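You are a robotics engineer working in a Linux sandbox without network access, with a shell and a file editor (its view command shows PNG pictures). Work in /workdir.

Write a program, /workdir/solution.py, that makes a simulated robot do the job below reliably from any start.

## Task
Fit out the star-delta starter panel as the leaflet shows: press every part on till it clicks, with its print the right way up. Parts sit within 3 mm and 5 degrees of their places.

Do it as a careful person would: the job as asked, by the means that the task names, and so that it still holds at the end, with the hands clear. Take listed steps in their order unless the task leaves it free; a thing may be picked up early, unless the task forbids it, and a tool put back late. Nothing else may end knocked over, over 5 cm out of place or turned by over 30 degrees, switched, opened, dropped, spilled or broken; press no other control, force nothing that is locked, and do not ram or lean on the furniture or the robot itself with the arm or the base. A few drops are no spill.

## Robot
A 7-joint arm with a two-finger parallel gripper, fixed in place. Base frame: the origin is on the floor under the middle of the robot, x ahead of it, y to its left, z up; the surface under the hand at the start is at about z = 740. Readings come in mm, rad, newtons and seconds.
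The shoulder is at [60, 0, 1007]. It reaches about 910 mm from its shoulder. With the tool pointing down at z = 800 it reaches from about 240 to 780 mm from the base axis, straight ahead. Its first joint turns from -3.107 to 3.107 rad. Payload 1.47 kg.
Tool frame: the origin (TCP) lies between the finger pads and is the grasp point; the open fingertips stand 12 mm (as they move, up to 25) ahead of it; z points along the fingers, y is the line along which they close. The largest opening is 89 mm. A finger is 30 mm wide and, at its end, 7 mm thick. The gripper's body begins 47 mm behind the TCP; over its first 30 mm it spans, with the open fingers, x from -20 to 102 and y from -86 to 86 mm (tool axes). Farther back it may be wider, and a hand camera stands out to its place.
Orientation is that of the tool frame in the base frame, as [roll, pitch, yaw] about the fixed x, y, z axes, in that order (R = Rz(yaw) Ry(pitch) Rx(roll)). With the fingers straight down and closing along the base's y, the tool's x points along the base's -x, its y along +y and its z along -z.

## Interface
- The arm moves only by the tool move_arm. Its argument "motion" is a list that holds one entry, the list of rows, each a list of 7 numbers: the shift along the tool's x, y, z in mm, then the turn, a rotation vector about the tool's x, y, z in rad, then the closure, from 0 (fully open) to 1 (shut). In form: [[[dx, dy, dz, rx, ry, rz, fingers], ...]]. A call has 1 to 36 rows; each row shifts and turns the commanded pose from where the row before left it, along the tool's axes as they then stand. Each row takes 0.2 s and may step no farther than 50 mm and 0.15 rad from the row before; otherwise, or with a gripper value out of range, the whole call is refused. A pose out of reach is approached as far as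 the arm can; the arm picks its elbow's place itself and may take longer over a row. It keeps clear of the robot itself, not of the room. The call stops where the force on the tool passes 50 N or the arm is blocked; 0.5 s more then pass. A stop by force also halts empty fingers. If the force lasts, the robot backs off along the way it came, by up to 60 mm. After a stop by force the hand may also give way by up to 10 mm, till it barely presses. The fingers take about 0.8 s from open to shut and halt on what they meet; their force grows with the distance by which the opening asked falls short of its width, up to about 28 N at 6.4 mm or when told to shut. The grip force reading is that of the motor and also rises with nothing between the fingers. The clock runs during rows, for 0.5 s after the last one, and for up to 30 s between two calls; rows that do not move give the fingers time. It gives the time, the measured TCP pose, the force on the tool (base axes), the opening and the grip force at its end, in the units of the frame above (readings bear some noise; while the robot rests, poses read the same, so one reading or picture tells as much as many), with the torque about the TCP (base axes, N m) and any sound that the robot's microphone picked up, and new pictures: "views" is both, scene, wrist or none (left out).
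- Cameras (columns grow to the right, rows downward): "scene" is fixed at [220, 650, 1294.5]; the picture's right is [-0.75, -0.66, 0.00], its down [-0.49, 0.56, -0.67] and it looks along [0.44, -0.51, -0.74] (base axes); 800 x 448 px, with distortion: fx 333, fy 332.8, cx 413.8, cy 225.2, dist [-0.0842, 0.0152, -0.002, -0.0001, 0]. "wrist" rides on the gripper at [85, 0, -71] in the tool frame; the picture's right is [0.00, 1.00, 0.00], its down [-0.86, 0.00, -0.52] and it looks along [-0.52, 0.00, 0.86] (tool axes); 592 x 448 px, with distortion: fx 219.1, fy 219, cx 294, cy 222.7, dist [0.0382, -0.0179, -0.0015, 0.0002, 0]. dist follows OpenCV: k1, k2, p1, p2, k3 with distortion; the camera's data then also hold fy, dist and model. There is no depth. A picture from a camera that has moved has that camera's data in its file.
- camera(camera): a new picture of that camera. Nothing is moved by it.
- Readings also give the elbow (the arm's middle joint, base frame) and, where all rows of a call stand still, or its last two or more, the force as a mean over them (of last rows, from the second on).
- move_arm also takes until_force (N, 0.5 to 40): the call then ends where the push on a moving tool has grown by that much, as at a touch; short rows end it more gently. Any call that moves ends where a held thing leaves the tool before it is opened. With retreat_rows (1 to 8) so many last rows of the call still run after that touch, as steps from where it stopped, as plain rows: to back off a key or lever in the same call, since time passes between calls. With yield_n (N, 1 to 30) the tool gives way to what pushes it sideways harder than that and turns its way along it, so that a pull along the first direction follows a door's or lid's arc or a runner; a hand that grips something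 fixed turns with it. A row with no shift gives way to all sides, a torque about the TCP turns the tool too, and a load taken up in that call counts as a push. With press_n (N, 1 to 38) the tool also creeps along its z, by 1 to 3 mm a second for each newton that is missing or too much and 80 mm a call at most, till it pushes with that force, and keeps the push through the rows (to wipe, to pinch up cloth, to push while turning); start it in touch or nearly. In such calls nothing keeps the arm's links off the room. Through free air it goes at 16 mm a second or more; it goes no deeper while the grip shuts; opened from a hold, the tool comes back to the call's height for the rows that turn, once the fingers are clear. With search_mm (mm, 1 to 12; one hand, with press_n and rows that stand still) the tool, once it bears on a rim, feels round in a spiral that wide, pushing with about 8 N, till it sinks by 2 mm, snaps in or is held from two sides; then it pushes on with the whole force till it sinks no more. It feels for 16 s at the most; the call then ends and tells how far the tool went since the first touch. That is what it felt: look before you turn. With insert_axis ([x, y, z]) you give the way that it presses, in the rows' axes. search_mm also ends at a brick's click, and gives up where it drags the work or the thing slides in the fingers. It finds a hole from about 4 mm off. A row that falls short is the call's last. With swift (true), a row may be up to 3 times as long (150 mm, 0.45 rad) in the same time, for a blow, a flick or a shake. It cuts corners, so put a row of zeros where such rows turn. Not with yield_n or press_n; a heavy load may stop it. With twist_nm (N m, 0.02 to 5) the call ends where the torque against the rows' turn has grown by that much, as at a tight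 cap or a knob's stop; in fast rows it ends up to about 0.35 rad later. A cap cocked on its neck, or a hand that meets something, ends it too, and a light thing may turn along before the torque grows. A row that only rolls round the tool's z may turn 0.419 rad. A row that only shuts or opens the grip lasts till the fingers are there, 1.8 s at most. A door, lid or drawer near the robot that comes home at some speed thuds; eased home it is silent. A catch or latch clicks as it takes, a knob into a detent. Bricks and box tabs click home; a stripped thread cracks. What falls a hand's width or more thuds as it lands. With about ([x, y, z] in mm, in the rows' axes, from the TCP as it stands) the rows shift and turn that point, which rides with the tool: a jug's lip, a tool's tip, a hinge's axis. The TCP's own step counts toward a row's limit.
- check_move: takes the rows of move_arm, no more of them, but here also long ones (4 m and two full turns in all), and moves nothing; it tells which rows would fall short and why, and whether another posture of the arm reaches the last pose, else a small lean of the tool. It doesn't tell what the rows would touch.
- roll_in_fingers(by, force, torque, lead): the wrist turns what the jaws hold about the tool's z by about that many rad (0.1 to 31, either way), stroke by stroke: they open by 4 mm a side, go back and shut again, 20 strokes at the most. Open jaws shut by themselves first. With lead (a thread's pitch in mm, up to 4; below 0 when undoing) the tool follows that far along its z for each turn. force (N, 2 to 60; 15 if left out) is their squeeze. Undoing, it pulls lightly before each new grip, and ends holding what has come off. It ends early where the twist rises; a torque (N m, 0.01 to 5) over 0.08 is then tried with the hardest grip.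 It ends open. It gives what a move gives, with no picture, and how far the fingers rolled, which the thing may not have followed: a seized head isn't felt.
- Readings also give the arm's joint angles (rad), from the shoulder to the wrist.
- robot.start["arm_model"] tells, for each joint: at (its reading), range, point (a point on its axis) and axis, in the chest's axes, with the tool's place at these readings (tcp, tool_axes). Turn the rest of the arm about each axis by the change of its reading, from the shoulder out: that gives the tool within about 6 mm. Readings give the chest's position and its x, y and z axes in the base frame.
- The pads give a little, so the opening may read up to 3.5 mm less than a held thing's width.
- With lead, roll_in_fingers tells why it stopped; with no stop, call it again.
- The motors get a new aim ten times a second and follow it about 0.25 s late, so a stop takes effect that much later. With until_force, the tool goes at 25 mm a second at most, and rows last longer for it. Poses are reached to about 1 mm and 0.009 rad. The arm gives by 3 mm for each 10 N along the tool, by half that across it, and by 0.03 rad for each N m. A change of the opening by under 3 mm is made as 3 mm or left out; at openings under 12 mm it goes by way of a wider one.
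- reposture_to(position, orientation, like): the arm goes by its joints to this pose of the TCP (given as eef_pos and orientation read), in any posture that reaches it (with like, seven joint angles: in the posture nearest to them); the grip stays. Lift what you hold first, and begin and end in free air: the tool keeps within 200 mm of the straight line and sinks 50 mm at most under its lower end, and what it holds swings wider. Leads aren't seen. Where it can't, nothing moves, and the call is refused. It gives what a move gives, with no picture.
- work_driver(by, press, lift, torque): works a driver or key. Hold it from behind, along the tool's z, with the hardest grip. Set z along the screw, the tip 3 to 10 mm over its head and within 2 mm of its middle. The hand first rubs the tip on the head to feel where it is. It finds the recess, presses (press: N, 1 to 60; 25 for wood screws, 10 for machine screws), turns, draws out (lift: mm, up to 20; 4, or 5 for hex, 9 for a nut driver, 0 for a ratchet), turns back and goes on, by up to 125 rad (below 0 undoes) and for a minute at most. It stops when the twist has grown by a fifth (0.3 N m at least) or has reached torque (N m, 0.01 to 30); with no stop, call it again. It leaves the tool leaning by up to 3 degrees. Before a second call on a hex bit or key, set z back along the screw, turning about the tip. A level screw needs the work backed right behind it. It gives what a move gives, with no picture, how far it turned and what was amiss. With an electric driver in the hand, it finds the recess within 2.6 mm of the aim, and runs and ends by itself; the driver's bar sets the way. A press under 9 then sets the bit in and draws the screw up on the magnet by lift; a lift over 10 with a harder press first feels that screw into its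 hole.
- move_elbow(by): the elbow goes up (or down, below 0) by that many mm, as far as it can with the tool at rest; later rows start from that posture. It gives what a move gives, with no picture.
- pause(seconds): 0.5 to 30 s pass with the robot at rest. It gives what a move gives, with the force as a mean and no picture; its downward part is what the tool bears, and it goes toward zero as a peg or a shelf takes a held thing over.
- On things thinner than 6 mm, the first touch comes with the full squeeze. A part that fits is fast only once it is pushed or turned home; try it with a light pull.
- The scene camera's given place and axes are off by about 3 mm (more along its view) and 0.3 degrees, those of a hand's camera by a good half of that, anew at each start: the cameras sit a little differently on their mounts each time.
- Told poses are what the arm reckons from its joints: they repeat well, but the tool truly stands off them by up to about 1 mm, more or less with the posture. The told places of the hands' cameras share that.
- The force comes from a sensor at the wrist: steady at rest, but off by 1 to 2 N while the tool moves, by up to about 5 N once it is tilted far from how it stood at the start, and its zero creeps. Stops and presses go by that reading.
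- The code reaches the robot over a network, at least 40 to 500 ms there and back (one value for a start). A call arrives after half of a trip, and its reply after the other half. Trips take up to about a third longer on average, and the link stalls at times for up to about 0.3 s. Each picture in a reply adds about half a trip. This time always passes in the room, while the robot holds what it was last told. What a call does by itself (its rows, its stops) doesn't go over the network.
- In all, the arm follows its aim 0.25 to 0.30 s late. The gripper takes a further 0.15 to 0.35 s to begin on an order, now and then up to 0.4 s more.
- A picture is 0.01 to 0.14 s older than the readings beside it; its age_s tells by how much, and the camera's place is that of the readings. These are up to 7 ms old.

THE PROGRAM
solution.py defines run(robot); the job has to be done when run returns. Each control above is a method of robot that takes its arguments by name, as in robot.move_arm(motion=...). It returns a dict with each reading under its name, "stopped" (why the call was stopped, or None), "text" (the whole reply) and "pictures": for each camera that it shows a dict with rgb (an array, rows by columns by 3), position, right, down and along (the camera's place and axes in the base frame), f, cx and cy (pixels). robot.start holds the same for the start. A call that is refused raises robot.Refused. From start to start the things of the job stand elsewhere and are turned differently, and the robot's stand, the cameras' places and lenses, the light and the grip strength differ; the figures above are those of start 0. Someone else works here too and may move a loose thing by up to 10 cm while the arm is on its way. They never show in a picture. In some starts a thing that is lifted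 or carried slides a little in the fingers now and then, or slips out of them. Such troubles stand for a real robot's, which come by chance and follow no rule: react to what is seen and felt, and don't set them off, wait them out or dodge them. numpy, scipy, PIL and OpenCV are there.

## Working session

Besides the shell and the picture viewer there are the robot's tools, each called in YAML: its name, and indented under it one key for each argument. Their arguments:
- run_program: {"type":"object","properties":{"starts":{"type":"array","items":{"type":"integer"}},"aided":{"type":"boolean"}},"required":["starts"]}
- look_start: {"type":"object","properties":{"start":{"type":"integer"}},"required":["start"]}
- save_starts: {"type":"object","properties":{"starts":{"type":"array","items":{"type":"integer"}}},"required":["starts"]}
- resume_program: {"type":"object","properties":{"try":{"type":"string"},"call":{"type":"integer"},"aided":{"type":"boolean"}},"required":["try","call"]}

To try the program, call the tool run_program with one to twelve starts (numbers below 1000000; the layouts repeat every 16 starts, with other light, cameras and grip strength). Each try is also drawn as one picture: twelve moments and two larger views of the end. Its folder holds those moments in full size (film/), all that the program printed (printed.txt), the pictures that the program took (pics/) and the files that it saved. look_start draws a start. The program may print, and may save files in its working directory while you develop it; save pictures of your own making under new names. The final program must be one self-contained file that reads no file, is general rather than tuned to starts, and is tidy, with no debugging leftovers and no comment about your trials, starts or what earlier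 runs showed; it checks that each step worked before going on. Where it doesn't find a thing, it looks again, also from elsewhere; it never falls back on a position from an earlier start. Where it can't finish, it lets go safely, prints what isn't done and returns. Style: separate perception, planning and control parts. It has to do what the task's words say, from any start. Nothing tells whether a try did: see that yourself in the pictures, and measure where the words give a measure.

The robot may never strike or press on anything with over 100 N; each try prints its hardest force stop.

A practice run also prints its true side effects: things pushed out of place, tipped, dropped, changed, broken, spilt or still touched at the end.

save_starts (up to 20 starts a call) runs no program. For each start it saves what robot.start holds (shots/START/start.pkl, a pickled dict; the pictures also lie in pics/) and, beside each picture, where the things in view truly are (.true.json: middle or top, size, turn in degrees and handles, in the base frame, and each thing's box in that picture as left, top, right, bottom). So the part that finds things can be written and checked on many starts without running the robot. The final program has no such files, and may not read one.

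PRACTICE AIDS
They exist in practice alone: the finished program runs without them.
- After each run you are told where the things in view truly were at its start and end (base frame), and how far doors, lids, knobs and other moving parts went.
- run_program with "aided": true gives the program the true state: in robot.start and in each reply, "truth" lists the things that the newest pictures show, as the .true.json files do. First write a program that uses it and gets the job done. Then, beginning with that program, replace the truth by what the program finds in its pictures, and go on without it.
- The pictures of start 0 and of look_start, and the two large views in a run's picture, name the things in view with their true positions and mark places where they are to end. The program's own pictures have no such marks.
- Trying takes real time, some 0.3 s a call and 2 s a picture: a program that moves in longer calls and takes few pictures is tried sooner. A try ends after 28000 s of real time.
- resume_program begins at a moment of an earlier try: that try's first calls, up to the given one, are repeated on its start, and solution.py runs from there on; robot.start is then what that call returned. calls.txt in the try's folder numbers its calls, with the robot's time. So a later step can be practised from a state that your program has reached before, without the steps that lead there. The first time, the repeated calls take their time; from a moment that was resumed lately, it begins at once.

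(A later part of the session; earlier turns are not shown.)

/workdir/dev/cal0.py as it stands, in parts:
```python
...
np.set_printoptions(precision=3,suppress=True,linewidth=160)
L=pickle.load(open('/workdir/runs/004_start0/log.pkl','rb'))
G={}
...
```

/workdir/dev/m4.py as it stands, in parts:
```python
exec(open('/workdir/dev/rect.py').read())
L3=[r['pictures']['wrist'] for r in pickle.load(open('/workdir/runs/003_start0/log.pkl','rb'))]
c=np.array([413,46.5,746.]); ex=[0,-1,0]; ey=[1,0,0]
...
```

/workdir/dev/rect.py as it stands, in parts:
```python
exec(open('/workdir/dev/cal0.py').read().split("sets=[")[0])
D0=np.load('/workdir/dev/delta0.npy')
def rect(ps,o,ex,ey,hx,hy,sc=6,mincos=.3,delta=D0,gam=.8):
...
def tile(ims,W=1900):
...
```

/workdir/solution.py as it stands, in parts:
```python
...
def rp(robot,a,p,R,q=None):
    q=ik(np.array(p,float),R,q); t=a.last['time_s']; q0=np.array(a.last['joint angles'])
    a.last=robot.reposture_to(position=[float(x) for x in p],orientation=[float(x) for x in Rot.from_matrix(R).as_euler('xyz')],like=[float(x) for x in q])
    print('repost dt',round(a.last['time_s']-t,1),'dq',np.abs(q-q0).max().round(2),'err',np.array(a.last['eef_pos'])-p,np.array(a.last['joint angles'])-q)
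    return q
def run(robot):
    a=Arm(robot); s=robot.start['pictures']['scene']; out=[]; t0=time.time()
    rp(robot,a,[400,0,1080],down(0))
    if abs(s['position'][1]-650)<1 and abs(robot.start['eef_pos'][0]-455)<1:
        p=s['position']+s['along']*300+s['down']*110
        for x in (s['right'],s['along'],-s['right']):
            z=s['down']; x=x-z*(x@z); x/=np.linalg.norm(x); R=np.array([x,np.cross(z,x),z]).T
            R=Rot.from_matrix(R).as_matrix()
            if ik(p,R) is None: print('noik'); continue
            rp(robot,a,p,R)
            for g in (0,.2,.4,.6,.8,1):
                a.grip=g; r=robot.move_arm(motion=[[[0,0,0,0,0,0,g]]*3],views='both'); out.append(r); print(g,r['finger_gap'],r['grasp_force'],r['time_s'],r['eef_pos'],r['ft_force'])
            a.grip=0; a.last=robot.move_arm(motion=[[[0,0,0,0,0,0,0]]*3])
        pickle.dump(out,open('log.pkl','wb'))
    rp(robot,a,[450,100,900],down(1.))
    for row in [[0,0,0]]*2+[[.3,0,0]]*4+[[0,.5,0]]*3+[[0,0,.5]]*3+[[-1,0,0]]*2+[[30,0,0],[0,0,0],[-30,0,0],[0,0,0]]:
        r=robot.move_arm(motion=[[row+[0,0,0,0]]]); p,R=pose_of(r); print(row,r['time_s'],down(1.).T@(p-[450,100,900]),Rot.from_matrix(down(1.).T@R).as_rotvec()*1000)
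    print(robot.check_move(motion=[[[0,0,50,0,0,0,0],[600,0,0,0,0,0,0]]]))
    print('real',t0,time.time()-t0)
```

View /workdir/v/a.png

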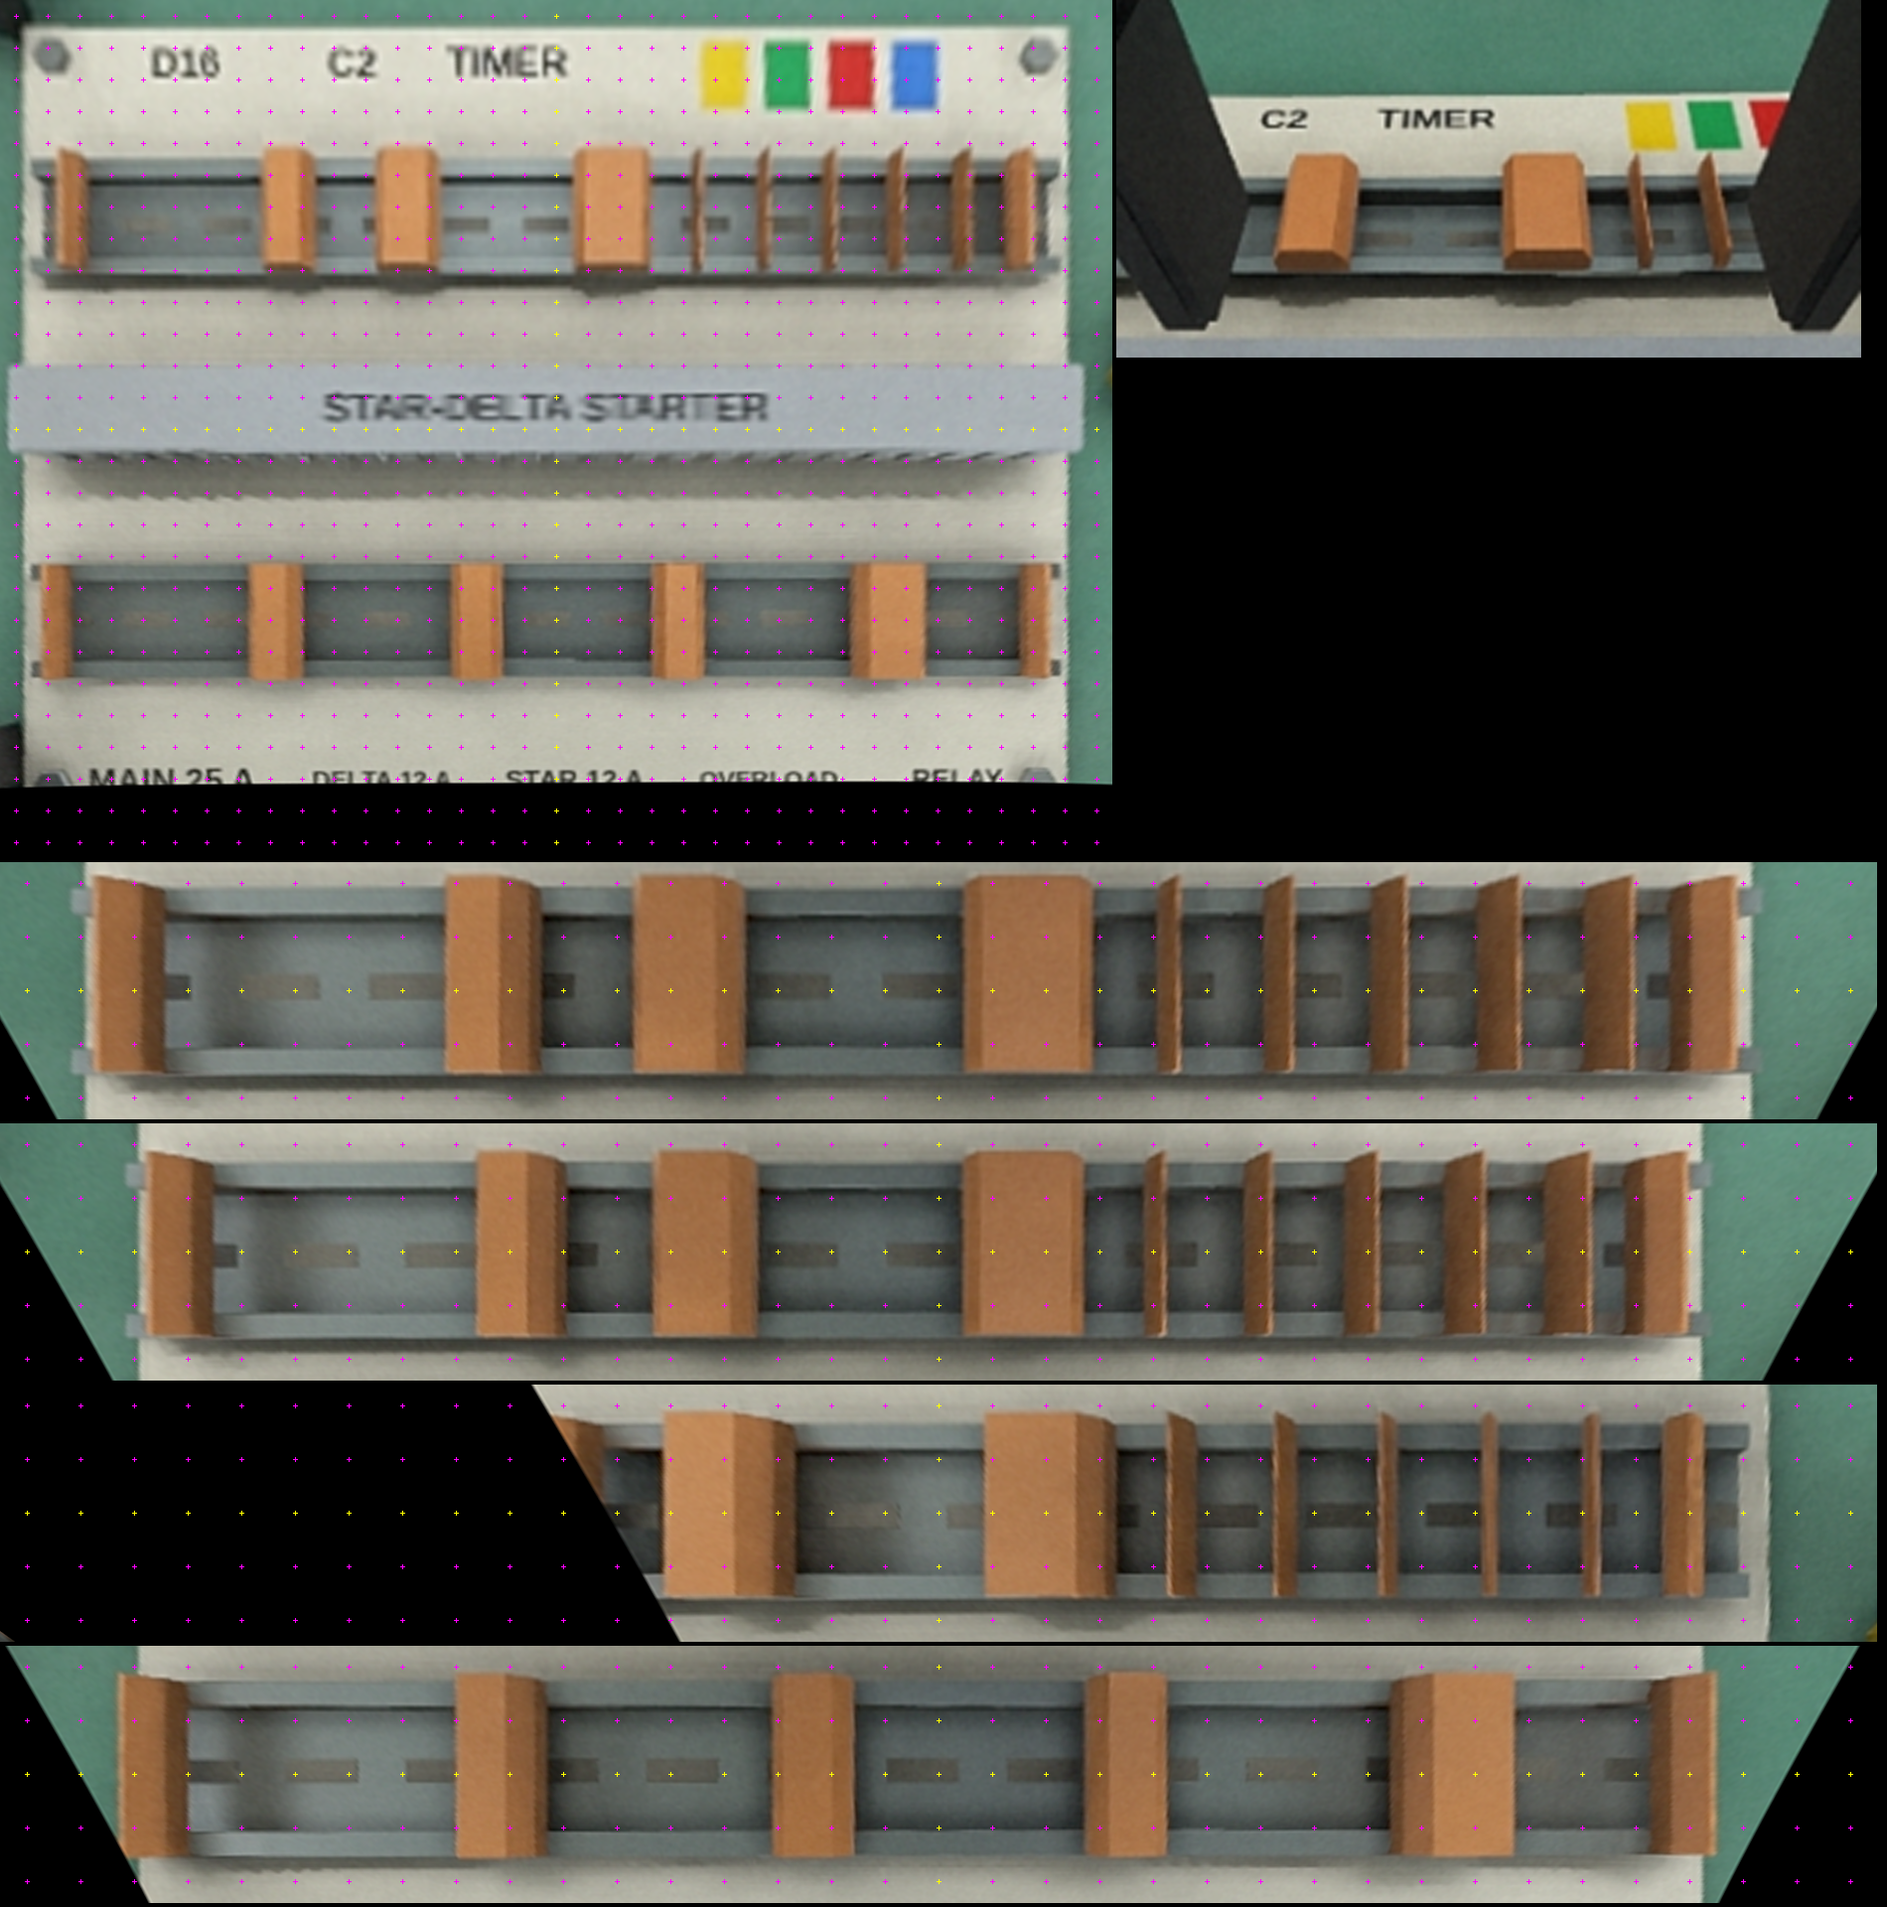

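```bash
mkdir -p /workdir/src; cd /workdir
cat > src/00_head.py <<'E'
"""Fits out the star-delta starter panel.

The hand camera surveys the bench. Box models of the panel and the parts are
matched to the pictures. Parts that lie over are stood up, and each part is
then pressed into its seat in the order of the leaflet's steps.

Units are mm, rad and N. Poses are 4 x 4 matrices in the base frame. A part's
own frame has x along the rail, y up its print and z out of the panel, with
the origin in the middle of its underside.
"""
import itertools
from dataclasses import dataclass, field

import cv2
import numpy as np
from scipy import ndimage
from scipy.spatial.transform import Rotation

cv2.setNumThreads(1)

BENCH_Z = 740.0
X, Y, Z = np.eye(3)


# ======================================================================
# Geometry
# ======================================================================

def pose(rotation=None, position=(0.0, 0.0, 0.0)):
    out = np.eye(4)
    if rotation is not None:
        out[:3, :3] = rotation
    out[:3, 3] = position
    return out


def shift(x=0.0, y=0.0, z=0.0):
    return pose(None, (x, y, z))


def turn(vector):
    """The pose that turns by a rotation vector."""
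    return pose(cv2.Rodrigues(np.asarray(vector, float))[0])


def inverse(frame):
    rotation = frame[:3, :3].T
    return pose(rotation, -rotation @ frame[:3, 3])


def carry(frame, points):
    return points @ frame[:3, :3].T + frame[:3, 3]


def turn_vector(rotation):
    return Rotation.from_matrix(rotation[:3, :3]).as_rotvec()


def turn_angle(first, second):
    cosine = (np.sum(first[:3, :3] * second[:3, :3]) - 1) / 2
    return float(np.arccos(np.clip(cosine, -1, 1)))


def turned_about(frame, point, vector):
    """The frame turned by a rotation vector about a point, both in its parent's axes."""
    return shift(*point) @ turn(vector) @ shift(*-np.asarray(point)) @ frame


def blend(first, second, share):
    """The pose part of the way from first to second, straight and by the shortest turn."""
    out = first @ turn(share * turn_vector(first[:3, :3].T @ second[:3, :3]))
    out[:3, 3] = first[:3, 3] + share * (second[:3, 3] - first[:3, 3])
    return out


def unit(vectors):
    return vectors / np.maximum(np.linalg.norm(vectors, axis=-1, keepdims=True), 1e-9)


def heading(vector):
    return float(np.arctan2(vector[1], vector[0]))


def wrapped(angle):
    return (angle + np.pi) % (2 * np.pi) - np.pi


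def spaced(low, high, step):
    """The middles of equal cells, about step wide, from low to high."""
    count = max(1, int(round((high - low) / step)))
    return low + (np.arange(count) + 0.5) * (high - low) / count


def mesh(*axes):
    return np.stack(np.meshgrid(*axes, indexing="ij"), -1).reshape(-1, len(axes))

E
cat > src/10_shapes.py <<'E'

# ======================================================================
# Shapes: everything on the bench is a set of painted boxes
# ======================================================================

MAT, GREEN, RED, ORANGE, YELLOW, BLUE, BLACK, SLATE, GREY, WHITE, CREAM, HIDDEN = range(12)
PRINT_THICKNESS = 0.1


def box(paint, xs, ys, zs, bevel=1.0):
    """A box. Each span is (low, high), or a size about zero. A flat span makes it a print."""
    spans = [(-s / 2, s / 2) if np.isscalar(s) else s for s in (xs, ys, zs)]
    low, high = np.array(spans, float).T
    return low, high, paint, np.broadcast_to(bevel, 3)


def about(middle, size):
    return middle - size / 2, middle + size / 2


def both_sides(paint, xs, ys, zs, bevel=1.0, axis=1):
    """A box and its mirror image along an axis."""
    low, high, paint, bevel = box(paint, xs, ys, zs, bevel)
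    other_low, other_high = low.copy(), high.copy()
    other_low[axis], other_high[axis] = -high[axis], -low[axis]
    return [(low, high, paint, bevel), (other_low, other_high, paint, bevel)]


class Shape:
    """Boxes, with samples of their edges and faces for matching against pictures."""

    def __init__(self, boxes, edge_step=2.0, face_step=4.0):
        self.low, self.high, self.paint, self.bevel = (np.array(c) for c in zip(*boxes))
        self.flat = (self.high - self.low).min(1) == 0
        self.solid_low, self.solid_high = self.low[~self.flat], self.high[~self.flat]
        self.least, self.most = self.solid_low.min(0), self.solid_high.max(0)
        self.middle, self.size = (self.least + self.most) / 2, self.most - self.least
        self.radius = float(np.linalg.norm(self.size)) / 2
        self.corners = np.concatenate([mesh(*zip(low, high)) for low, high
                                       in zip(self.solid_low, self.solid_high)])
        self._sample_edges(edge_step)
        self._sample_faces(face_step)

    def distance(self, points):
        """Distance of points from the solid; below zero inside it."""
        points = points[:, None]
        excess = np.maximum(self.solid_low - points, points - self.solid_high)
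        outside = np.sqrt((np.maximum(excess, 0) ** 2).sum(2))
        return (outside + np.minimum(excess.max(2), 0)).min(1)

    def hides(self, points, eye):
        """Whether the solid lies between each point and the eye."""
        way = eye - points
        way = np.where(np.abs(way) < 1e-6, 1e-6, way)[:, None]
        near = (self.solid_low - points[:, None]) / way
        far = (self.solid_high - points[:, None]) / way
        enter, leave = np.minimum(near, far).max(2), np.maximum(near, far).min(2)
        return ((enter < leave) & (leave > 0) & (enter < 1)).any(1)

    def _sample_edges(self, step):
        """Edge points with the normals of their two faces; a print's own normal comes first."""
        rows = []
        for index, (low, high) in enumerate(zip(self.low, self.high)):
            for along, first, second in itertools.permutations(range(3)):
                if self.flat[index] and low[first] != high[first]:
                    continue
                if not self.flat[index] and first > second or high[along] - low[along] < 4:
                    continue
                inset = 0.8 + self.bevel[index, [first, second]].max()
                places = spaced(low[along] + inset, high[along] - inset, step)
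                for side1, side2 in itertools.product((-1, 1), repeat=2):
                    points = np.zeros((len(places), 3))
                    points[:, along] = places
                    points[:, first] = (high if side1 > 0 else low)[first]
                    points[:, second] = (high if side2 > 0 else low)[second]
                    one, two = side1 * np.eye(3)[first], side2 * np.eye(3)[second]
                    bare = self.distance(points + 0.4 * one - 0.8 * two) > 0
                    if not self.flat[index]:
                        bare &= self.distance(points + 0.4 * two - 0.8 * one) > 0
                    rows += [(p, one, two, self.bevel[index, along], index) for p in points[bare]]
        (self.edge_point, self.edge_first, self.edge_second,
         self.edge_bevel, self.edge_box) = (np.array(c) for c in zip(*rows))

    def _sample_faces(self, step):
        """Points on the outer surface, with normal, area and paint."""
        parts = []
        for index in np.flatnonzero(~self.flat):
            low, high = self.low[index], self.high[index]
            for axis, side in itertools.product(range(3), (-1, 1)):
                spans = [spaced(a, b, step) for a, b in zip(low, high)]
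                spans[axis] = [(high if side > 0 else low)[axis]]
                points = mesh(*spans)
                normal = side * np.eye(3)[axis]
                area = np.prod(np.delete(high - low, axis)) / len(points)
                points = points[self.distance(points + 0.3 * normal) > 0]
                paint = np.full(len(points), self.paint[index])
                for other in np.flatnonzero(self.flat):
                    covered = ((points > self.low[other] - PRINT_THICKNESS)
                               & (points < self.high[other] + PRINT_THICKNESS)).all(1)
                    paint[covered] = self.paint[other]
                parts.append((points, np.tile(normal, (len(points), 1)),
                              np.full(len(points), area), paint))
        (self.face_point, self.face_normal,
         self.face_area, self.face_paint) = (np.concatenate(c) for c in zip(*parts))

E
cat > src/12_models.py <<'E'

RAIL_SLOT = 17.8


def rail_body(paint, width, length, height, bevel=1.0):
    """The body of a part, with the two feet that straddle the rail."""
    return [box(paint, width, length, (6, height), bevel),
            *both_sides(paint, width, (RAIL_SLOT, length / 2), (0, 6), (0.3, 0.3, 0.3))]


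def terminal_shape(paint):
    return Shape([*rail_body(paint, 16, 58, 34), box(paint, 16, 40, (34, 54)),
                  box(WHITE, 12, 8, (54, 54))], face_step=3.5)


def end_stop_shape():
    return Shape([*rail_body(GREY, 12, 52, 20), box(GREY, 12, 36, (20, 42))], face_step=3.5)


def breaker_shape(width):
    return Shape([*rail_body(WHITE, width, 80, 47), box(WHITE, width, 45, (47, 69)),
                  box(BLUE, width - 4, (-14, -7), (69, 76)),
                  box(BLACK, width - 9, (-7, 3), (69, 69))], face_step=4.5)


def contactor_shape(width, nose_paint, extras):
    return Shape([*rail_body(BLACK, width, 75, 54), box(nose_paint, width - 2, 42, (54, 80)),
                  *both_sides(WHITE, (width / 2, width / 2), 50, (16, 44.5), axis=0),
                  *extras], face_step=5)


def overload_shape():
    return Shape([*rail_body(SLATE, 45, 70, 45), box(SLATE, 45, 40, (45, 69)),
                  box(WHITE, 38, (-17.5, -9), (69, 69)), box(BLUE, (9, 16), (7, 14), (69, 69)),
                  box(RED, (9, 16), (-4, 3), (69, 69))], face_step=4.5)


def base_shape(paint, width):
    return Shape([*rail_body(paint, width, 58, 20), box(paint, width, 37, (20, 28)),
                  box(WHITE, width - 9, (-18, -13), (28, 28))], face_step=3.5)


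def timer_shape():
    return Shape([box(BLACK, 29, 19, (0, 8)), box(CREAM, 40, 48, (8, 60), 2),
                  box(WHITE, 18, 18, (60, 66), (1, 1, 4)), box(BLACK, 36, 44, (60, 60))])


def relay_shape():
    return Shape([box(BLACK, 16, 20, (0, 7)), box(BLACK, 22, 28, (7, 12)),
                  box(ORANGE, 22, 28, (12, 42), 1.5), box(WHITE, 18, 16, (42, 42))], face_step=3)


def auxiliary_shape():
    return Shape([box(WHITE, 44, 40, (0, 32)), box(BLACK, 42, 14, (32, 32))])


def panel_shape():
    boxes = [box(CREAM, 330, 250, (0, 6), 0.5), box(GREY, 296, 24, (6, 36), 0.5)]
    for y, dividers in ((62, [(-141, -136), (-80, -66), (-47, -29), (8, 30), (43, 45), (63, 65),
                              (83, 85), (103, 105), (123, 125), (139, 144)]),
                        (-62, [(-143, -137), (-81, -67), (-22, -8), (37, 51), (96, 114), (144, 149)])):
        boxes.append(box(SLATE, 308, about(y, 35), (6, 14), 0))
        boxes += [box(ORANGE, xs, about(y, 35), (14, 23), (0, min(3, (xs[1] - xs[0]) / 2), 0))
                  for xs in dividers]
    boxes += [box(paint, about(56 + 20 * i, 14), (99, 120.5), (6, 6), 0)
              for i, paint in enumerate((YELLOW, GREEN, RED, BLUE))]
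    return Shape(boxes, edge_step=4, face_step=7)

E
cat > src/20_view.py <<'E'

# ======================================================================
# Perception: pictures
# ======================================================================

class View:
    """One picture, free of distortion, with its camera."""

    def __init__(self, picture, mount=np.eye(4)):
        rotation = np.array([picture["right"], picture["down"], picture["along"]], float).T
        self.told = pose(Rotation.from_matrix(rotation).as_matrix(), picture["position"])
        self.lens = np.array([[picture["f"], 0, picture["cx"]],
                              [0, picture.get("fy", picture["f"]), picture["cy"]], [0, 0, 1.0]])
        self.height, self.width = picture["rgb"].shape[:2]
        maps = cv2.initUndistortRectifyMap(self.lens, np.array(picture.get("dist", [0.0] * 5), float),
                                           None, self.lens, (self.width, self.height), cv2.CV_32FC1)
        self.rgb = cv2.remap(np.ascontiguousarray(picture["rgb"][..., :3]), *maps,
                             cv2.INTER_CUBIC, borderMode=cv2.BORDER_REPLICATE)
        self.set_mount(mount)

    def set_mount(self, mount):
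        self.frame = self.told @ mount
        self.eye = self.frame[:3, 3]
        self.matrix = self.lens @ inverse(self.frame)[:3]

    def project(self, points):
        scaled = points @ self.matrix[:, :3].T + self.matrix[:, 3]
        return scaled[..., :2] / np.maximum(scaled[..., 2:], 1.0)

    def colours(self, pixels):
        pixels = pixels.astype(np.float32)
        return cv2.remap(self.rgb.astype(np.float32), pixels[..., 0], pixels[..., 1],
                         cv2.INTER_LINEAR, borderMode=cv2.BORDER_REPLICATE)

    def shows(self, pixels):
        u, v = pixels.T
        return (u > 6) & (u < self.width - 7) & (v > 6) & (v < 255)


def outline(shape, frame, view, others=()):
    """The shape's outlines and print borders that the view shows.

    Gives the edge samples' indices, their points, and the outward normals of
    the planes through edge and eye, in the base frame.
    """
    eye = carry(inverse(frame), view.eye)
    sight = unit(eye - shape.edge_point)
    first, second = (sight * shape.edge_first).sum(1), (sight * shape.edge_second).sum(1)
    flat = shape.flat[shape.edge_box]
    index = np.flatnonzero(np.where(flat, first > 0.25, first * second < 0))
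    one, two, flat = shape.edge_first[index], shape.edge_second[index], flat[index, None]
    outward = unit(np.cross(np.cross(one, two), sight[index]))
    outward *= np.sign((outward * np.where(flat, two, one + two)).sum(1))[:, None]
    cut = np.where(((outward * (one - two)).sum(1) < 0)[:, None], one, two)
    points = shape.edge_point[index] - np.where(flat, 0, shape.edge_bevel[index, None] * cut)
    clear = ~shape.hides(shape.edge_point[index] + 0.3 * np.where(flat, one, outward), eye)
    points, outward = carry(frame, points), outward @ frame[:3, :3].T
    clear &= view.shows(view.project(points))
    for other, other_frame in others:
        back = inverse(other_frame)
        for margin in (-1.5, 1.5):
            probes = points + margin * outward + 3 * unit(view.eye - points)
            clear &= ~other.hides(carry(back, probes), carry(back, view.eye))
    return index[clear], points[clear], outward[clear]


def edge_offsets(view, points, outward, reach):
    """How far outward of each point the picture has an edge (mm), px per mm, and how clear it is."""
    pixels = view.project(points)
    normal = (outward @ view.frame[:3, :3])[:, :2]
    normal = unit(normal)
    scale = ((view.project(points + 0.1 * outward) - pixels) * normal).sum(1) / 0.1
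    steps = np.arange(-reach - 1.5, reach + 1.6, 0.5)
    line = pixels[:, None] + steps[None, :, None] * normal[:, None]
    along = normal[:, None, ::-1] * [1, -1]
    profile = view.colours(np.concatenate([line - along, line, line + along]))
    profile = profile.reshape(3, len(points), len(steps), 3).mean(0)
    slope = np.linalg.norm(profile[:, 2:] - profile[:, :-2], axis=2)
    steps = steps[1:-1]
    peak = (slope[:, 1:-1] >= slope[:, :-2]) & (slope[:, 1:-1] >= slope[:, 2:])
    merit = peak * np.sqrt(slope[:, 1:-1]) * np.exp(-0.5 * (steps[1:-1] / reach) ** 2)
    best = merit.argmax(1) + 1
    rows = np.arange(len(points))
    before, top, after = (slope[rows, best + k] for k in (-1, 0, 1))
    found = steps[best] + 0.25 * (before - after) / np.minimum(before - 2 * top + after, -1e-3)
    clarity = (merit.max(1) > 0) * top ** 2 / (top ** 2 + 14.0 ** 2)
    return np.clip(found, -reach - 1, reach + 1) / scale, scale, clarity

E
cat > dev/dims.py <<'E'
import sys; sys.path.insert(0,'/workdir/dev')
import pickle,numpy as np
np.set_printoptions(precision=2,suppress=True,linewidth=170)
for f in ('00_head','10_shapes','12_models','20_view'): exec(open(f'/workdir/src/{f}.py').read())
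def mountof(d): return shift(*d[:3])@turn(np.array(d[3:6])/1000)
def rest(shape,R,x,y):
    T=pose(R); c=R@shape.middle; T[:3,3]=[x-c[0],y-c[1],740-(shape.corners@R.T)[:,2].min()]; return T
def overlay(shape,T,v,half,n=400,others=()):
    c=carry(T,shape.middle); u=v.project(c); s=half*v.lens[0,0]/((c-v.eye)@v.frame[:3,2])*1.15; k=n/(2*s)
    M=np.array([[k,0,n/2-k*u[0]],[0,k,n/2-k*u[1]]]); im=cv2.warpAffine(v.rgb[...,::-1],M,(n,n),flags=cv2.INTER_CUBIC)
    im=(255*(im/255.)**.7).astype(np.uint8)
    i,p,o=outline(shape,T,v,others)
    for q in v.project(p)@M[:,:2].T+M[:,2]: cv2.circle(im,(int(q[0]*8),int(q[1]*8)),8,(255,0,255),-1,cv2.LINE_AA,3)
    return im
def fit(items,delta,free_delta=False,free_dims=True,reaches=(6,4,3,2,2,1.5,1.5),prior=.3):
    """items: dict(boxes=,insts=[dict(T,views)]) ; all solved together"""
    delta=np.array(delta,float)
    for it,reach in enumerate(reaches):
        rows=[];n=6
        for m in items:
            m['shape']=S=Shape(m['boxes'],**m.get('kw',{})); m['o']=n; nb=len(S.low); n+=6*nb
            for I in m['insts']: I['o']=n; n+=3
        H=np.zeros((n,n)); g=np.zeros(n); allr=[]
        for m in items:
            S=m['shape']; m['cnt']=np.zeros(6*len(S.low)); m['res']=[]
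            for I in m['insts']:
                T=I['T']; c=carry(T,S.middle)
                for v in I['views']:
                    v.set_mount(mountof(delta)); idx,P,O=outline(S,T,v)
                    if not len(idx): continue
                    off,sc,cl=edge_offsets(v,P,O,reach); r=off*sc; w=cl/(1+(r/(.25*reach))**2)**2
                    J=np.zeros((len(idx),n)); J[:,I['o']:I['o']+2]=O[:,:2]; J[:,I['o']+2]=np.cross(P-c,O)[:,2]/30
                    Rv=v.frame[:3,:3]; J[:,:3]=-O@Rv; J[:,3:6]=-np.cross(P-v.eye,O)@Rv/1000
                    Ol=O@T[:3,:3]; b=S.edge_box[idx]
                    for k,N in enumerate((S.edge_first[idx],S.edge_second[idx])):
                        ax=np.abs(N).argmax(1); side=(N.sum(1)>0).astype(int); col=6*b+3*side+ax
                        val=Ol[np.arange(len(b)),ax]*(~S.flat[b] if k==0 else 1)
                        J[np.arange(len(b)),m['o']+col]=val; np.add.at(m['cnt'],col,w*val**2)
                    J*=sc[:,None]; H+=J.T@(J*w[:,None]); g+=J.T@(w*r); m['res'].append(np.c_[r,cl])
        D=np.full(n,1e-3); D[:6]=1 if free_delta and it>1 else 1e9
        for m in items:
            S=m['shape']; nb=len(S.low); D[m['o']:m['o']+6*nb]=prior if (free_dims and it>=3) else 1e9
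            for ties in m.get('ties',lambda S:[])(S):
                a=np.zeros(n)
                for (b,side,ax,co) in ties: a[m['o']+6*b+3*side+ax]=co
                H+=1e5*np.outer(a,a)
        x=np.linalg.solve(H+np.diag(D),g); delta+=x[:6]
        for m in items:
            S=m['shape']
            if free_dims and it>=3:
                d=x[m['o']:m['o']+6*len(S.low)].reshape(-1,2,3); d=np.clip(d,-1,1)
                nbx=[]
                for (lo,hi,p,bv),dd in zip(m['boxes'],d):
                    fl=lo==hi; lo=lo+dd[0]*~fl; hi=hi+dd[1]*~fl; nbx.append((lo,hi,p,bv))
                m['boxes']=nbx
            for I in m['insts']:
                d=x[I['o']:I['o']+3]; I['T']=shift(d[0],d[1],0)@turned_about(I['T'],carry(I['T'],S.middle),Z*d[2]/30)
    return delta
def autoties(S0,symx=True):
    T=[];nb=len(S0.low); F=[(b,s,a,(S0.high if s else S0.low)[b,a]) for b in range(nb) for s in (0,1) for a in range(3)]
    for i,(b,s,a,v) in enumerate(F):
        if a==2 and v==0: T.append([(b,s,a,1)])
        for (b2,s2,a2,v2) in F[i+1:]:
            if a!=a2: continue
            if abs(v-v2)<1e-6 and (a==2 or s==s2 and (symx or a==1)): T.append([(b,s,a,1),(b2,s2,a,-1)])
            if a<2 and abs(v+v2)<1e-6 and (symx or b==b2): T.append([(b,s,a,1),(b2,s2,a,1)])
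    return lambda S:T
def boxesof(S): return list(zip(S.low,S.high,S.paint,S.bevel))
def report(m):
    r=np.concatenate(m['res']); k=r[:,1]>.5
    print(m['name'],'n',len(r),'clear',k.mean().round(2),'mad px',np.median(np.abs(r[k,0])).round(2),[carry(I['T'],m['shape'].middle).round(1).tolist()+[round(np.degrees(heading(I['T'][:3,1]))-90,1)] for I in m['insts']])
    for (lo,hi,p,b),c in zip(m['boxes'],m['cnt'].reshape(-1,2,3)): print('    ',p,np.c_[lo,hi].ravel().round(1),c.T.ravel().round().astype(int))
E
cat > dev/d1.py <<'E'
exec(open('/workdir/dev/dims.py').read())
L=pickle.load(open('/workdir/runs/004_start0/log.pkl','rb')); D0=np.load('/workdir/dev/delta0.npy')
G={};TR={}
for t,r in L: G.setdefault(t['centre'][0],[]).append(View(r['pictures']['wrist'],mountof(D0))); TR[t['centre'][0]]=t
TR[590]=dict(centre=[590,-141],yaw=-96+90+180+180,tilt=90); TR[274]=dict(TR[274],yaw=-77); TR[487]=dict(TR[487],yaw=127)
def inst(S,k,flip=1):
    t=TR[k]; R=turn(Z*np.radians(t['yaw']))[:3,:3]
    if t['tilt']==90: R=R@turn(-Y*np.pi/2)[:3,:3]@(np.diag([flip,flip,1]))
    return dict(T=rest(S,R,*t['centre'][:2]),views=G[k])
TR[590]['yaw']=-96+90
spec=[('term',terminal_shape(RED),[436,283,384,648]),('stop',end_stop_shape(),[343,268]),('c2',breaker_shape(18),[479]),('d16',breaker_shape(54),[504]),
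 ('small',contactor_shape(45,GREY,[box(BLACK,14,10,(80,80))]),[404,435]),('main',contactor_shape(55,WHITE,[box(BLUE,24,14,(80,86))]),[274]),('ovl',overload_shape(),[501]),
 ('rbase',base_shape(BLUE,30),[565]),('tbase',base_shape(BLACK,40),[571]),('timer',timer_shape(),[487]),('relay',relay_shape(),[590])]
items=[dict(name=n,boxes=boxesof(S),ties=autoties(S),insts=[inst(S,k) for k in ks]) for n,S,ks in spec]
L3=[r['pictures']['wrist'] for r in pickle.load(open('/workdir/runs/003_start0/log.pkl','rb'))]
pv=[View(p,mountof(D0)) for p in L3[3:]]+[v for k in (436,571,384,274,590,268) for v in G[k]]
S=panel_shape(); panel=dict(name='panel',boxes=boxesof(S),kw=dict(edge_step=3,face_step=50),ties=autoties(S,False),insts=[dict(T=shift(414.7,50,740)@turn(-Z*np.pi/2),views=pv)])
items.append(panel)
d=fit(items,D0,True,True,reaches=(6,4,3,3,3,2,2,2,1.5,1.5)); print(d)
for m in items: report(m)
ims=[overlay(m['shape'],I['T'],I['views'][j],m['shape'].radius*.9,310) for m in items[:-1] for I in m['insts'][-1:] for j in (1,5)]
ims+= [ims[0]*0]*(-len(ims)%6)
cv2.imwrite('/workdir/v/a.png',np.vstack([np.hstack(ims[i:i+6]) for i in range(0,len(ims),6)]))
pickle.dump((d,[(m['name'],m['boxes'],[I['T'] for I in m['insts']]) for m in items]),open('/workdir/dev/fit0.pkl','wb'))
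E
time python3 dev/d1.py
```

```text
[ 0.97  1.2   3.02 -0.16  3.13 -1.6 ]
term n 2736 clear 0.89 mad px 0.29 [[436.4, -163.2, 748.0, np.float64(-43.8)], [283.4, -400.3, 748.0, np.float64(-139.0)], [383.5, 288.4, 748.0, np.float64(-78.8)], [647.9, -213.2, 748.0, np.float64(-104.4)]]
     2 [ -7.8   7.8 -28.9  28.9   5.5  33.8] [  9  66  88  98 151  60]
     2 [-7.8  7.8 18.  28.9 -0.   5.5] [ 1  7 11 23 47  0]
     2 [ -7.8   7.8 -28.9 -18.   -0.    5.5] [ 2  7 18 16 39  0]
     2 [ -7.8   7.8 -20.   20.   33.8  53.9] [  4  44  72  77   0 122]
     9 [-6.   6.  -4.2  4.2 54.  54. ] [0 1 5 3 0 0]
stop n 1149 clear 0.87 mad px 0.25 [[341.9, 489.8, 746.0, np.float64(5.7)], [268.7, -172.4, 746.0, np.float64(-47.1)]]
     8 [ -5.8   5.8 -25.9  25.9   5.7  20.1] [ 5 38 25 22 79 31]
     8 [-5.8  5.8 18.  25.9  0.   5.7] [ 0  4  7  5 14  0]
     8 [ -5.8   5.8 -25.9 -18.   -0.    5.7] [ 1  3  7 10 15  0]
     8 [ -5.8   5.8 -18.1  18.1  20.1  42.2] [ 6 38 43 40  0 89]
c2 n 960 clear 0.98 mad px 0.18 [[478.4, 405.6, 777.9, np.float64(-78.1)]]
     9 [ -9.    9.  -40.   40.    5.7  47.1] [88 80 50 49  6 13]
     9 [-9.   9.  18.  40.   0.   5.7] [13  3  2 12  2  0]
     9 [ -9.    9.  -40.  -18.    0.    5.7] [12  9  1  1  2  0]
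     9 [ -9.    9.  -22.5  22.5  47.1  69.1] [41 43 26 24  0 22]
     5 [ -7.    7.  -13.8  -6.1  69.1  75.8] [5 8 7 7 0 5]
     6 [-4.4  4.4 -7.5  2.9 69.  69. ] [3 0 0 6 0 0]
d16 n 1228 clear 0.98 mad px 0.2 [[503.8, 313.6, 767.0, np.float64(-94.6)]]
     9 [-26.9  26.9 -40.1  40.1   5.5  46.9] [ 3 37 65 73 49 59]
     9 [-26.9  26.9  18.3  40.1   0.    5.5] [ 0  2  4  8 31  0]
     9 [-26.9  26.9 -40.1 -18.3  -0.    5.5] [ 0  5 21  1 49  0]
     9 [-26.9  26.9 -22.5  22.5  46.9  68.9] [  2  29  37  34   0 109]
     5 [-25.   25.  -13.4  -6.1  68.9  75.6] [ 0  2  5  8  0 21]
     6 [-22.1  22.1  -7.1   3.1  69.   69. ] [0 0 0 5 0 0]
small n 2368 clear 0.9 mad px 0.29 [[404.1, -247.6, 780.0, np.float64(-80.1)], [434.3, 588.8, 762.5, np.float64(41.8)]]
     6 [-22.3  22.3 -37.4  37.4   5.5  53.9] [34 52 72 58 28 41]
     6 [-22.3  22.3  17.8  37.4  -0.    5.5] [ 6 12  2 17 29  0]
     6 [-22.3  22.3 -37.4 -17.8  -0.    5.5] [ 8 13 17  2 34  0]
     8 [-22.2  22.2 -21.   21.   53.9  79.9] [16 37 47 68  0 57]
     9 [ 22.5  22.5 -25.1  25.1  15.9  44.1] [ 0  0 19 19 45 38]
     9 [-22.5 -22.5 -25.1  25.1  15.9  44.1] [0 0 6 6 0 3]
     6 [-7.   7.  -4.1  4.1 80.  80. ] [5 5 7 3 0 0]
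main n 1166 clear 0.89 mad px 0.16 [[273.7, 252.9, 767.5, np.float64(-76.6)]]
     6 [-27.2  27.2 -37.5  37.5   5.6  53.9] [ 1 14 34 64 15 19]
     6 [-27.2  27.2  17.8  37.5  -0.    5.6] [ 0  1  1 12 21  0]
     6 [-27.2  27.2 -37.5 -17.8   0.    5.6] [ 0  1  9  1 23  0]
     9 [-27.1  27.1 -21.   21.   53.9  79.9] [ 2  7 28 30  0 78]
     9 [ 27.5  27.5 -25.   25.   15.8  44. ] [ 0  0 26 30 49 63]
     9 [-27.5 -27.5 -25.   25.   15.8  44. ] [0 0 0 0 0 0]
     5 [-11.6  11.6  -7.1   7.1  79.9  85.9] [ 0  0  2  3  0 11]
ovl n 1317 clear 0.73 mad px 0.25 [[501.3, -251.7, 774.4, np.float64(-71.8)]]
     7 [-22.5  22.5 -35.   35.    5.4  45.1] [45 58 29 27  2  6]
     7 [-22.5  22.5  18.   35.    0.    5.4] [4 4 0 3 0 0]
     7 [-22.5  22.5 -35.  -18.    0.    5.4] [3 8 3 0 0 0]
     7 [-22.5  22.5 -19.9  19.9  45.1  68.7] [29 16 25 33  0 18]
     9 [-19.1  19.1 -17.2  -9.1  69.   69. ] [ 7  4 38 37  0  0]
     5 [ 8.7 16.4  7.5 13.8 69.  69. ] [1 2 2 3 0 0]
     2 [ 8.7 16.4 -5.   2.8 69.  69. ] [0 3 2 3 0 0]
rbase n 534 clear 0.86 mad px 0.21 [[565.2, -390.1, 754.4, np.float64(-189.0)]]
     5 [-14.9  14.9 -28.8  28.8   5.2  20.1] [28 44 14 19  6  7]
     5 [-14.9  14.9  18.1  28.8   0.    5.2] [4 6 1 2 1 0]
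     5 [-14.9  14.9 -28.8 -18.1   0.    5.2] [ 3  5 11  0  2  0]
     5 [-14.9  14.9 -17.9  17.9  20.1  28.8] [11  7 13  9  0 10]
     9 [-10.5  10.5 -17.8 -13.   28.   28. ] [0 0 0 0 0 0]
tbase n 796 clear 0.81 mad px 0.19 [[570.9, 226.7, 754.4, np.float64(-108.8)]]
     6 [-19.8  19.8 -28.9  28.9   5.2  19.7] [25 24 29 60  5 18]
     6 [-19.8  19.8  18.1  28.9   0.    5.2] [ 3 10  0  3  2  0]
     6 [-19.8  19.8 -28.9 -18.1   0.    5.2] [ 3  6 11  1  2  0]
     6 [-19.8  19.8 -17.9  17.9  19.7  28.9] [34 13 39 28  0 19]
     9 [-14.9  14.9 -17.8 -12.9  28.   28. ] [0 0 0 0 0 0]
timer n 909 clear 0.94 mad px 0.17 [[486.4, 479.9, 760.0, np.float64(-233.2)]]
     6 [-13.3  13.3 -10.1  10.1   0.    7.5] [ 0  6  4  1 21  0]
     10 [-19.8  19.8 -24.1  24.1   7.5  59.7] [ 4 42 98 92 71 63]
     9 [-10.   10.   -8.9   8.9  59.7  66.5] [ 1  1  4  2  0 17]
     6 [-18.1  18.1 -22.2  22.2  60.   60. ] [ 0  4 13  6  0  0]
relay n 473 clear 0.97 mad px 0.26 [[589.8, -140.8, 751.0, np.float64(-5.9)]]
     6 [ -8.1   8.1 -10.5  10.5   0.    7.3] [ 1  3  5 10 34  0]
     6 [-11.8  11.8 -14.   14.    7.3  12. ] [ 0  3  9  6 19  0]
     3 [-11.8  11.8 -14.   14.   12.   42.3] [ 4 10 33 24  0 35]
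     9 [-9.2  9.2 -7.8  7.8 42.  42. ] [0 0 0 0 0 0]
panel n 7279 clear 0.77 mad px 0.33 [[415.1, 49.7, 757.9, np.float64(-90.0)]]
     10 [-165.2  165.2 -125.   125.     0.     5. ] [232 307 142 355 110 166]
     8 [-147.6  147.6  -11.8   11.8    5.    35.7] [ 5  3 14 25  0  7]
     7 [-155.4  155.4   44.3   79.4    5.    13. ] [21 10 29 72  0 23]
     3 [-141.3 -135.8   44.3   79.4   13.    22.7] [1 0 1 1 0 1]
     3 [-80.5 -65.7  44.3  79.4  13.   22.7] [0 0 0 0 0 0]
     3 [-48.7 -29.7  44.3  79.4  13.   22.7] [7 1 1 1 0 1]
     3 [ 8.6 29.6 44.3 79.4 13.  22.7] [1 7 2 1 0 5]
     3 [43.4 45.4 44.3 79.4 13.  22.7] [0 9 1 0 0 4]
     3 [62.8 65.7 44.3 79.4 13.  22.7] [1 9 2 1 0 2]
     3 [83.8 84.9 44.3 79.4 13.  22.7] [1 8 1 2 0 1]
     3 [103.1 105.5  44.3  79.4  13.   22.7] [1 9 2 1 0 4]
     3 [123.4 125.4  44.3  79.4  13.   22.7] [ 2 12  3  1  0  5]
     3 [139.  143.6  44.3  79.4  13.   22.7] [ 2 18  0  0  0  5]
     7 [-154.2  154.2  -79.5  -44.5    5.    13. ] [ 3  4 75 99  0 19]
     3 [-143.  -136.8  -79.5  -44.5   13.    22.7] [4 1 2 2 0 4]
     3 [-81.  -66.9 -79.5 -44.5  13.   22.7] [0 0 2 2 0 0]
     3 [-22.5  -8.2 -79.5 -44.5  13.   22.7] [0 0 2 2 0 0]
     3 [ 34.9  51.2 -79.5 -44.5  13.   22.7] [2 1 3 1 0 4]
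     3 [ 95.3 114.3 -79.5 -44.5  13.   22.7] [7 8 2 2 0 7]
     3 [144.2 148.7 -79.5 -44.5  13.   22.7] [ 1 18  2  2  0  7]
     4 [ 48.8  63.1  98.2 119.9   6.    6. ] [15 15  7 13  0  0]
     1 [ 68.7  83.1  98.2 119.9   6.    6. ] [15 18 12 13  0  0]
     2 [ 88.9 103.1  98.2 119.9   6.    6. ] [17 22 15 13  0  0]
     5 [108.9 123.3  98.2 119.9   6.    6. ] [22 26 16 11  0  0]
real	0m19.087s
user	0m21.538s
sys	0m0.377s
```

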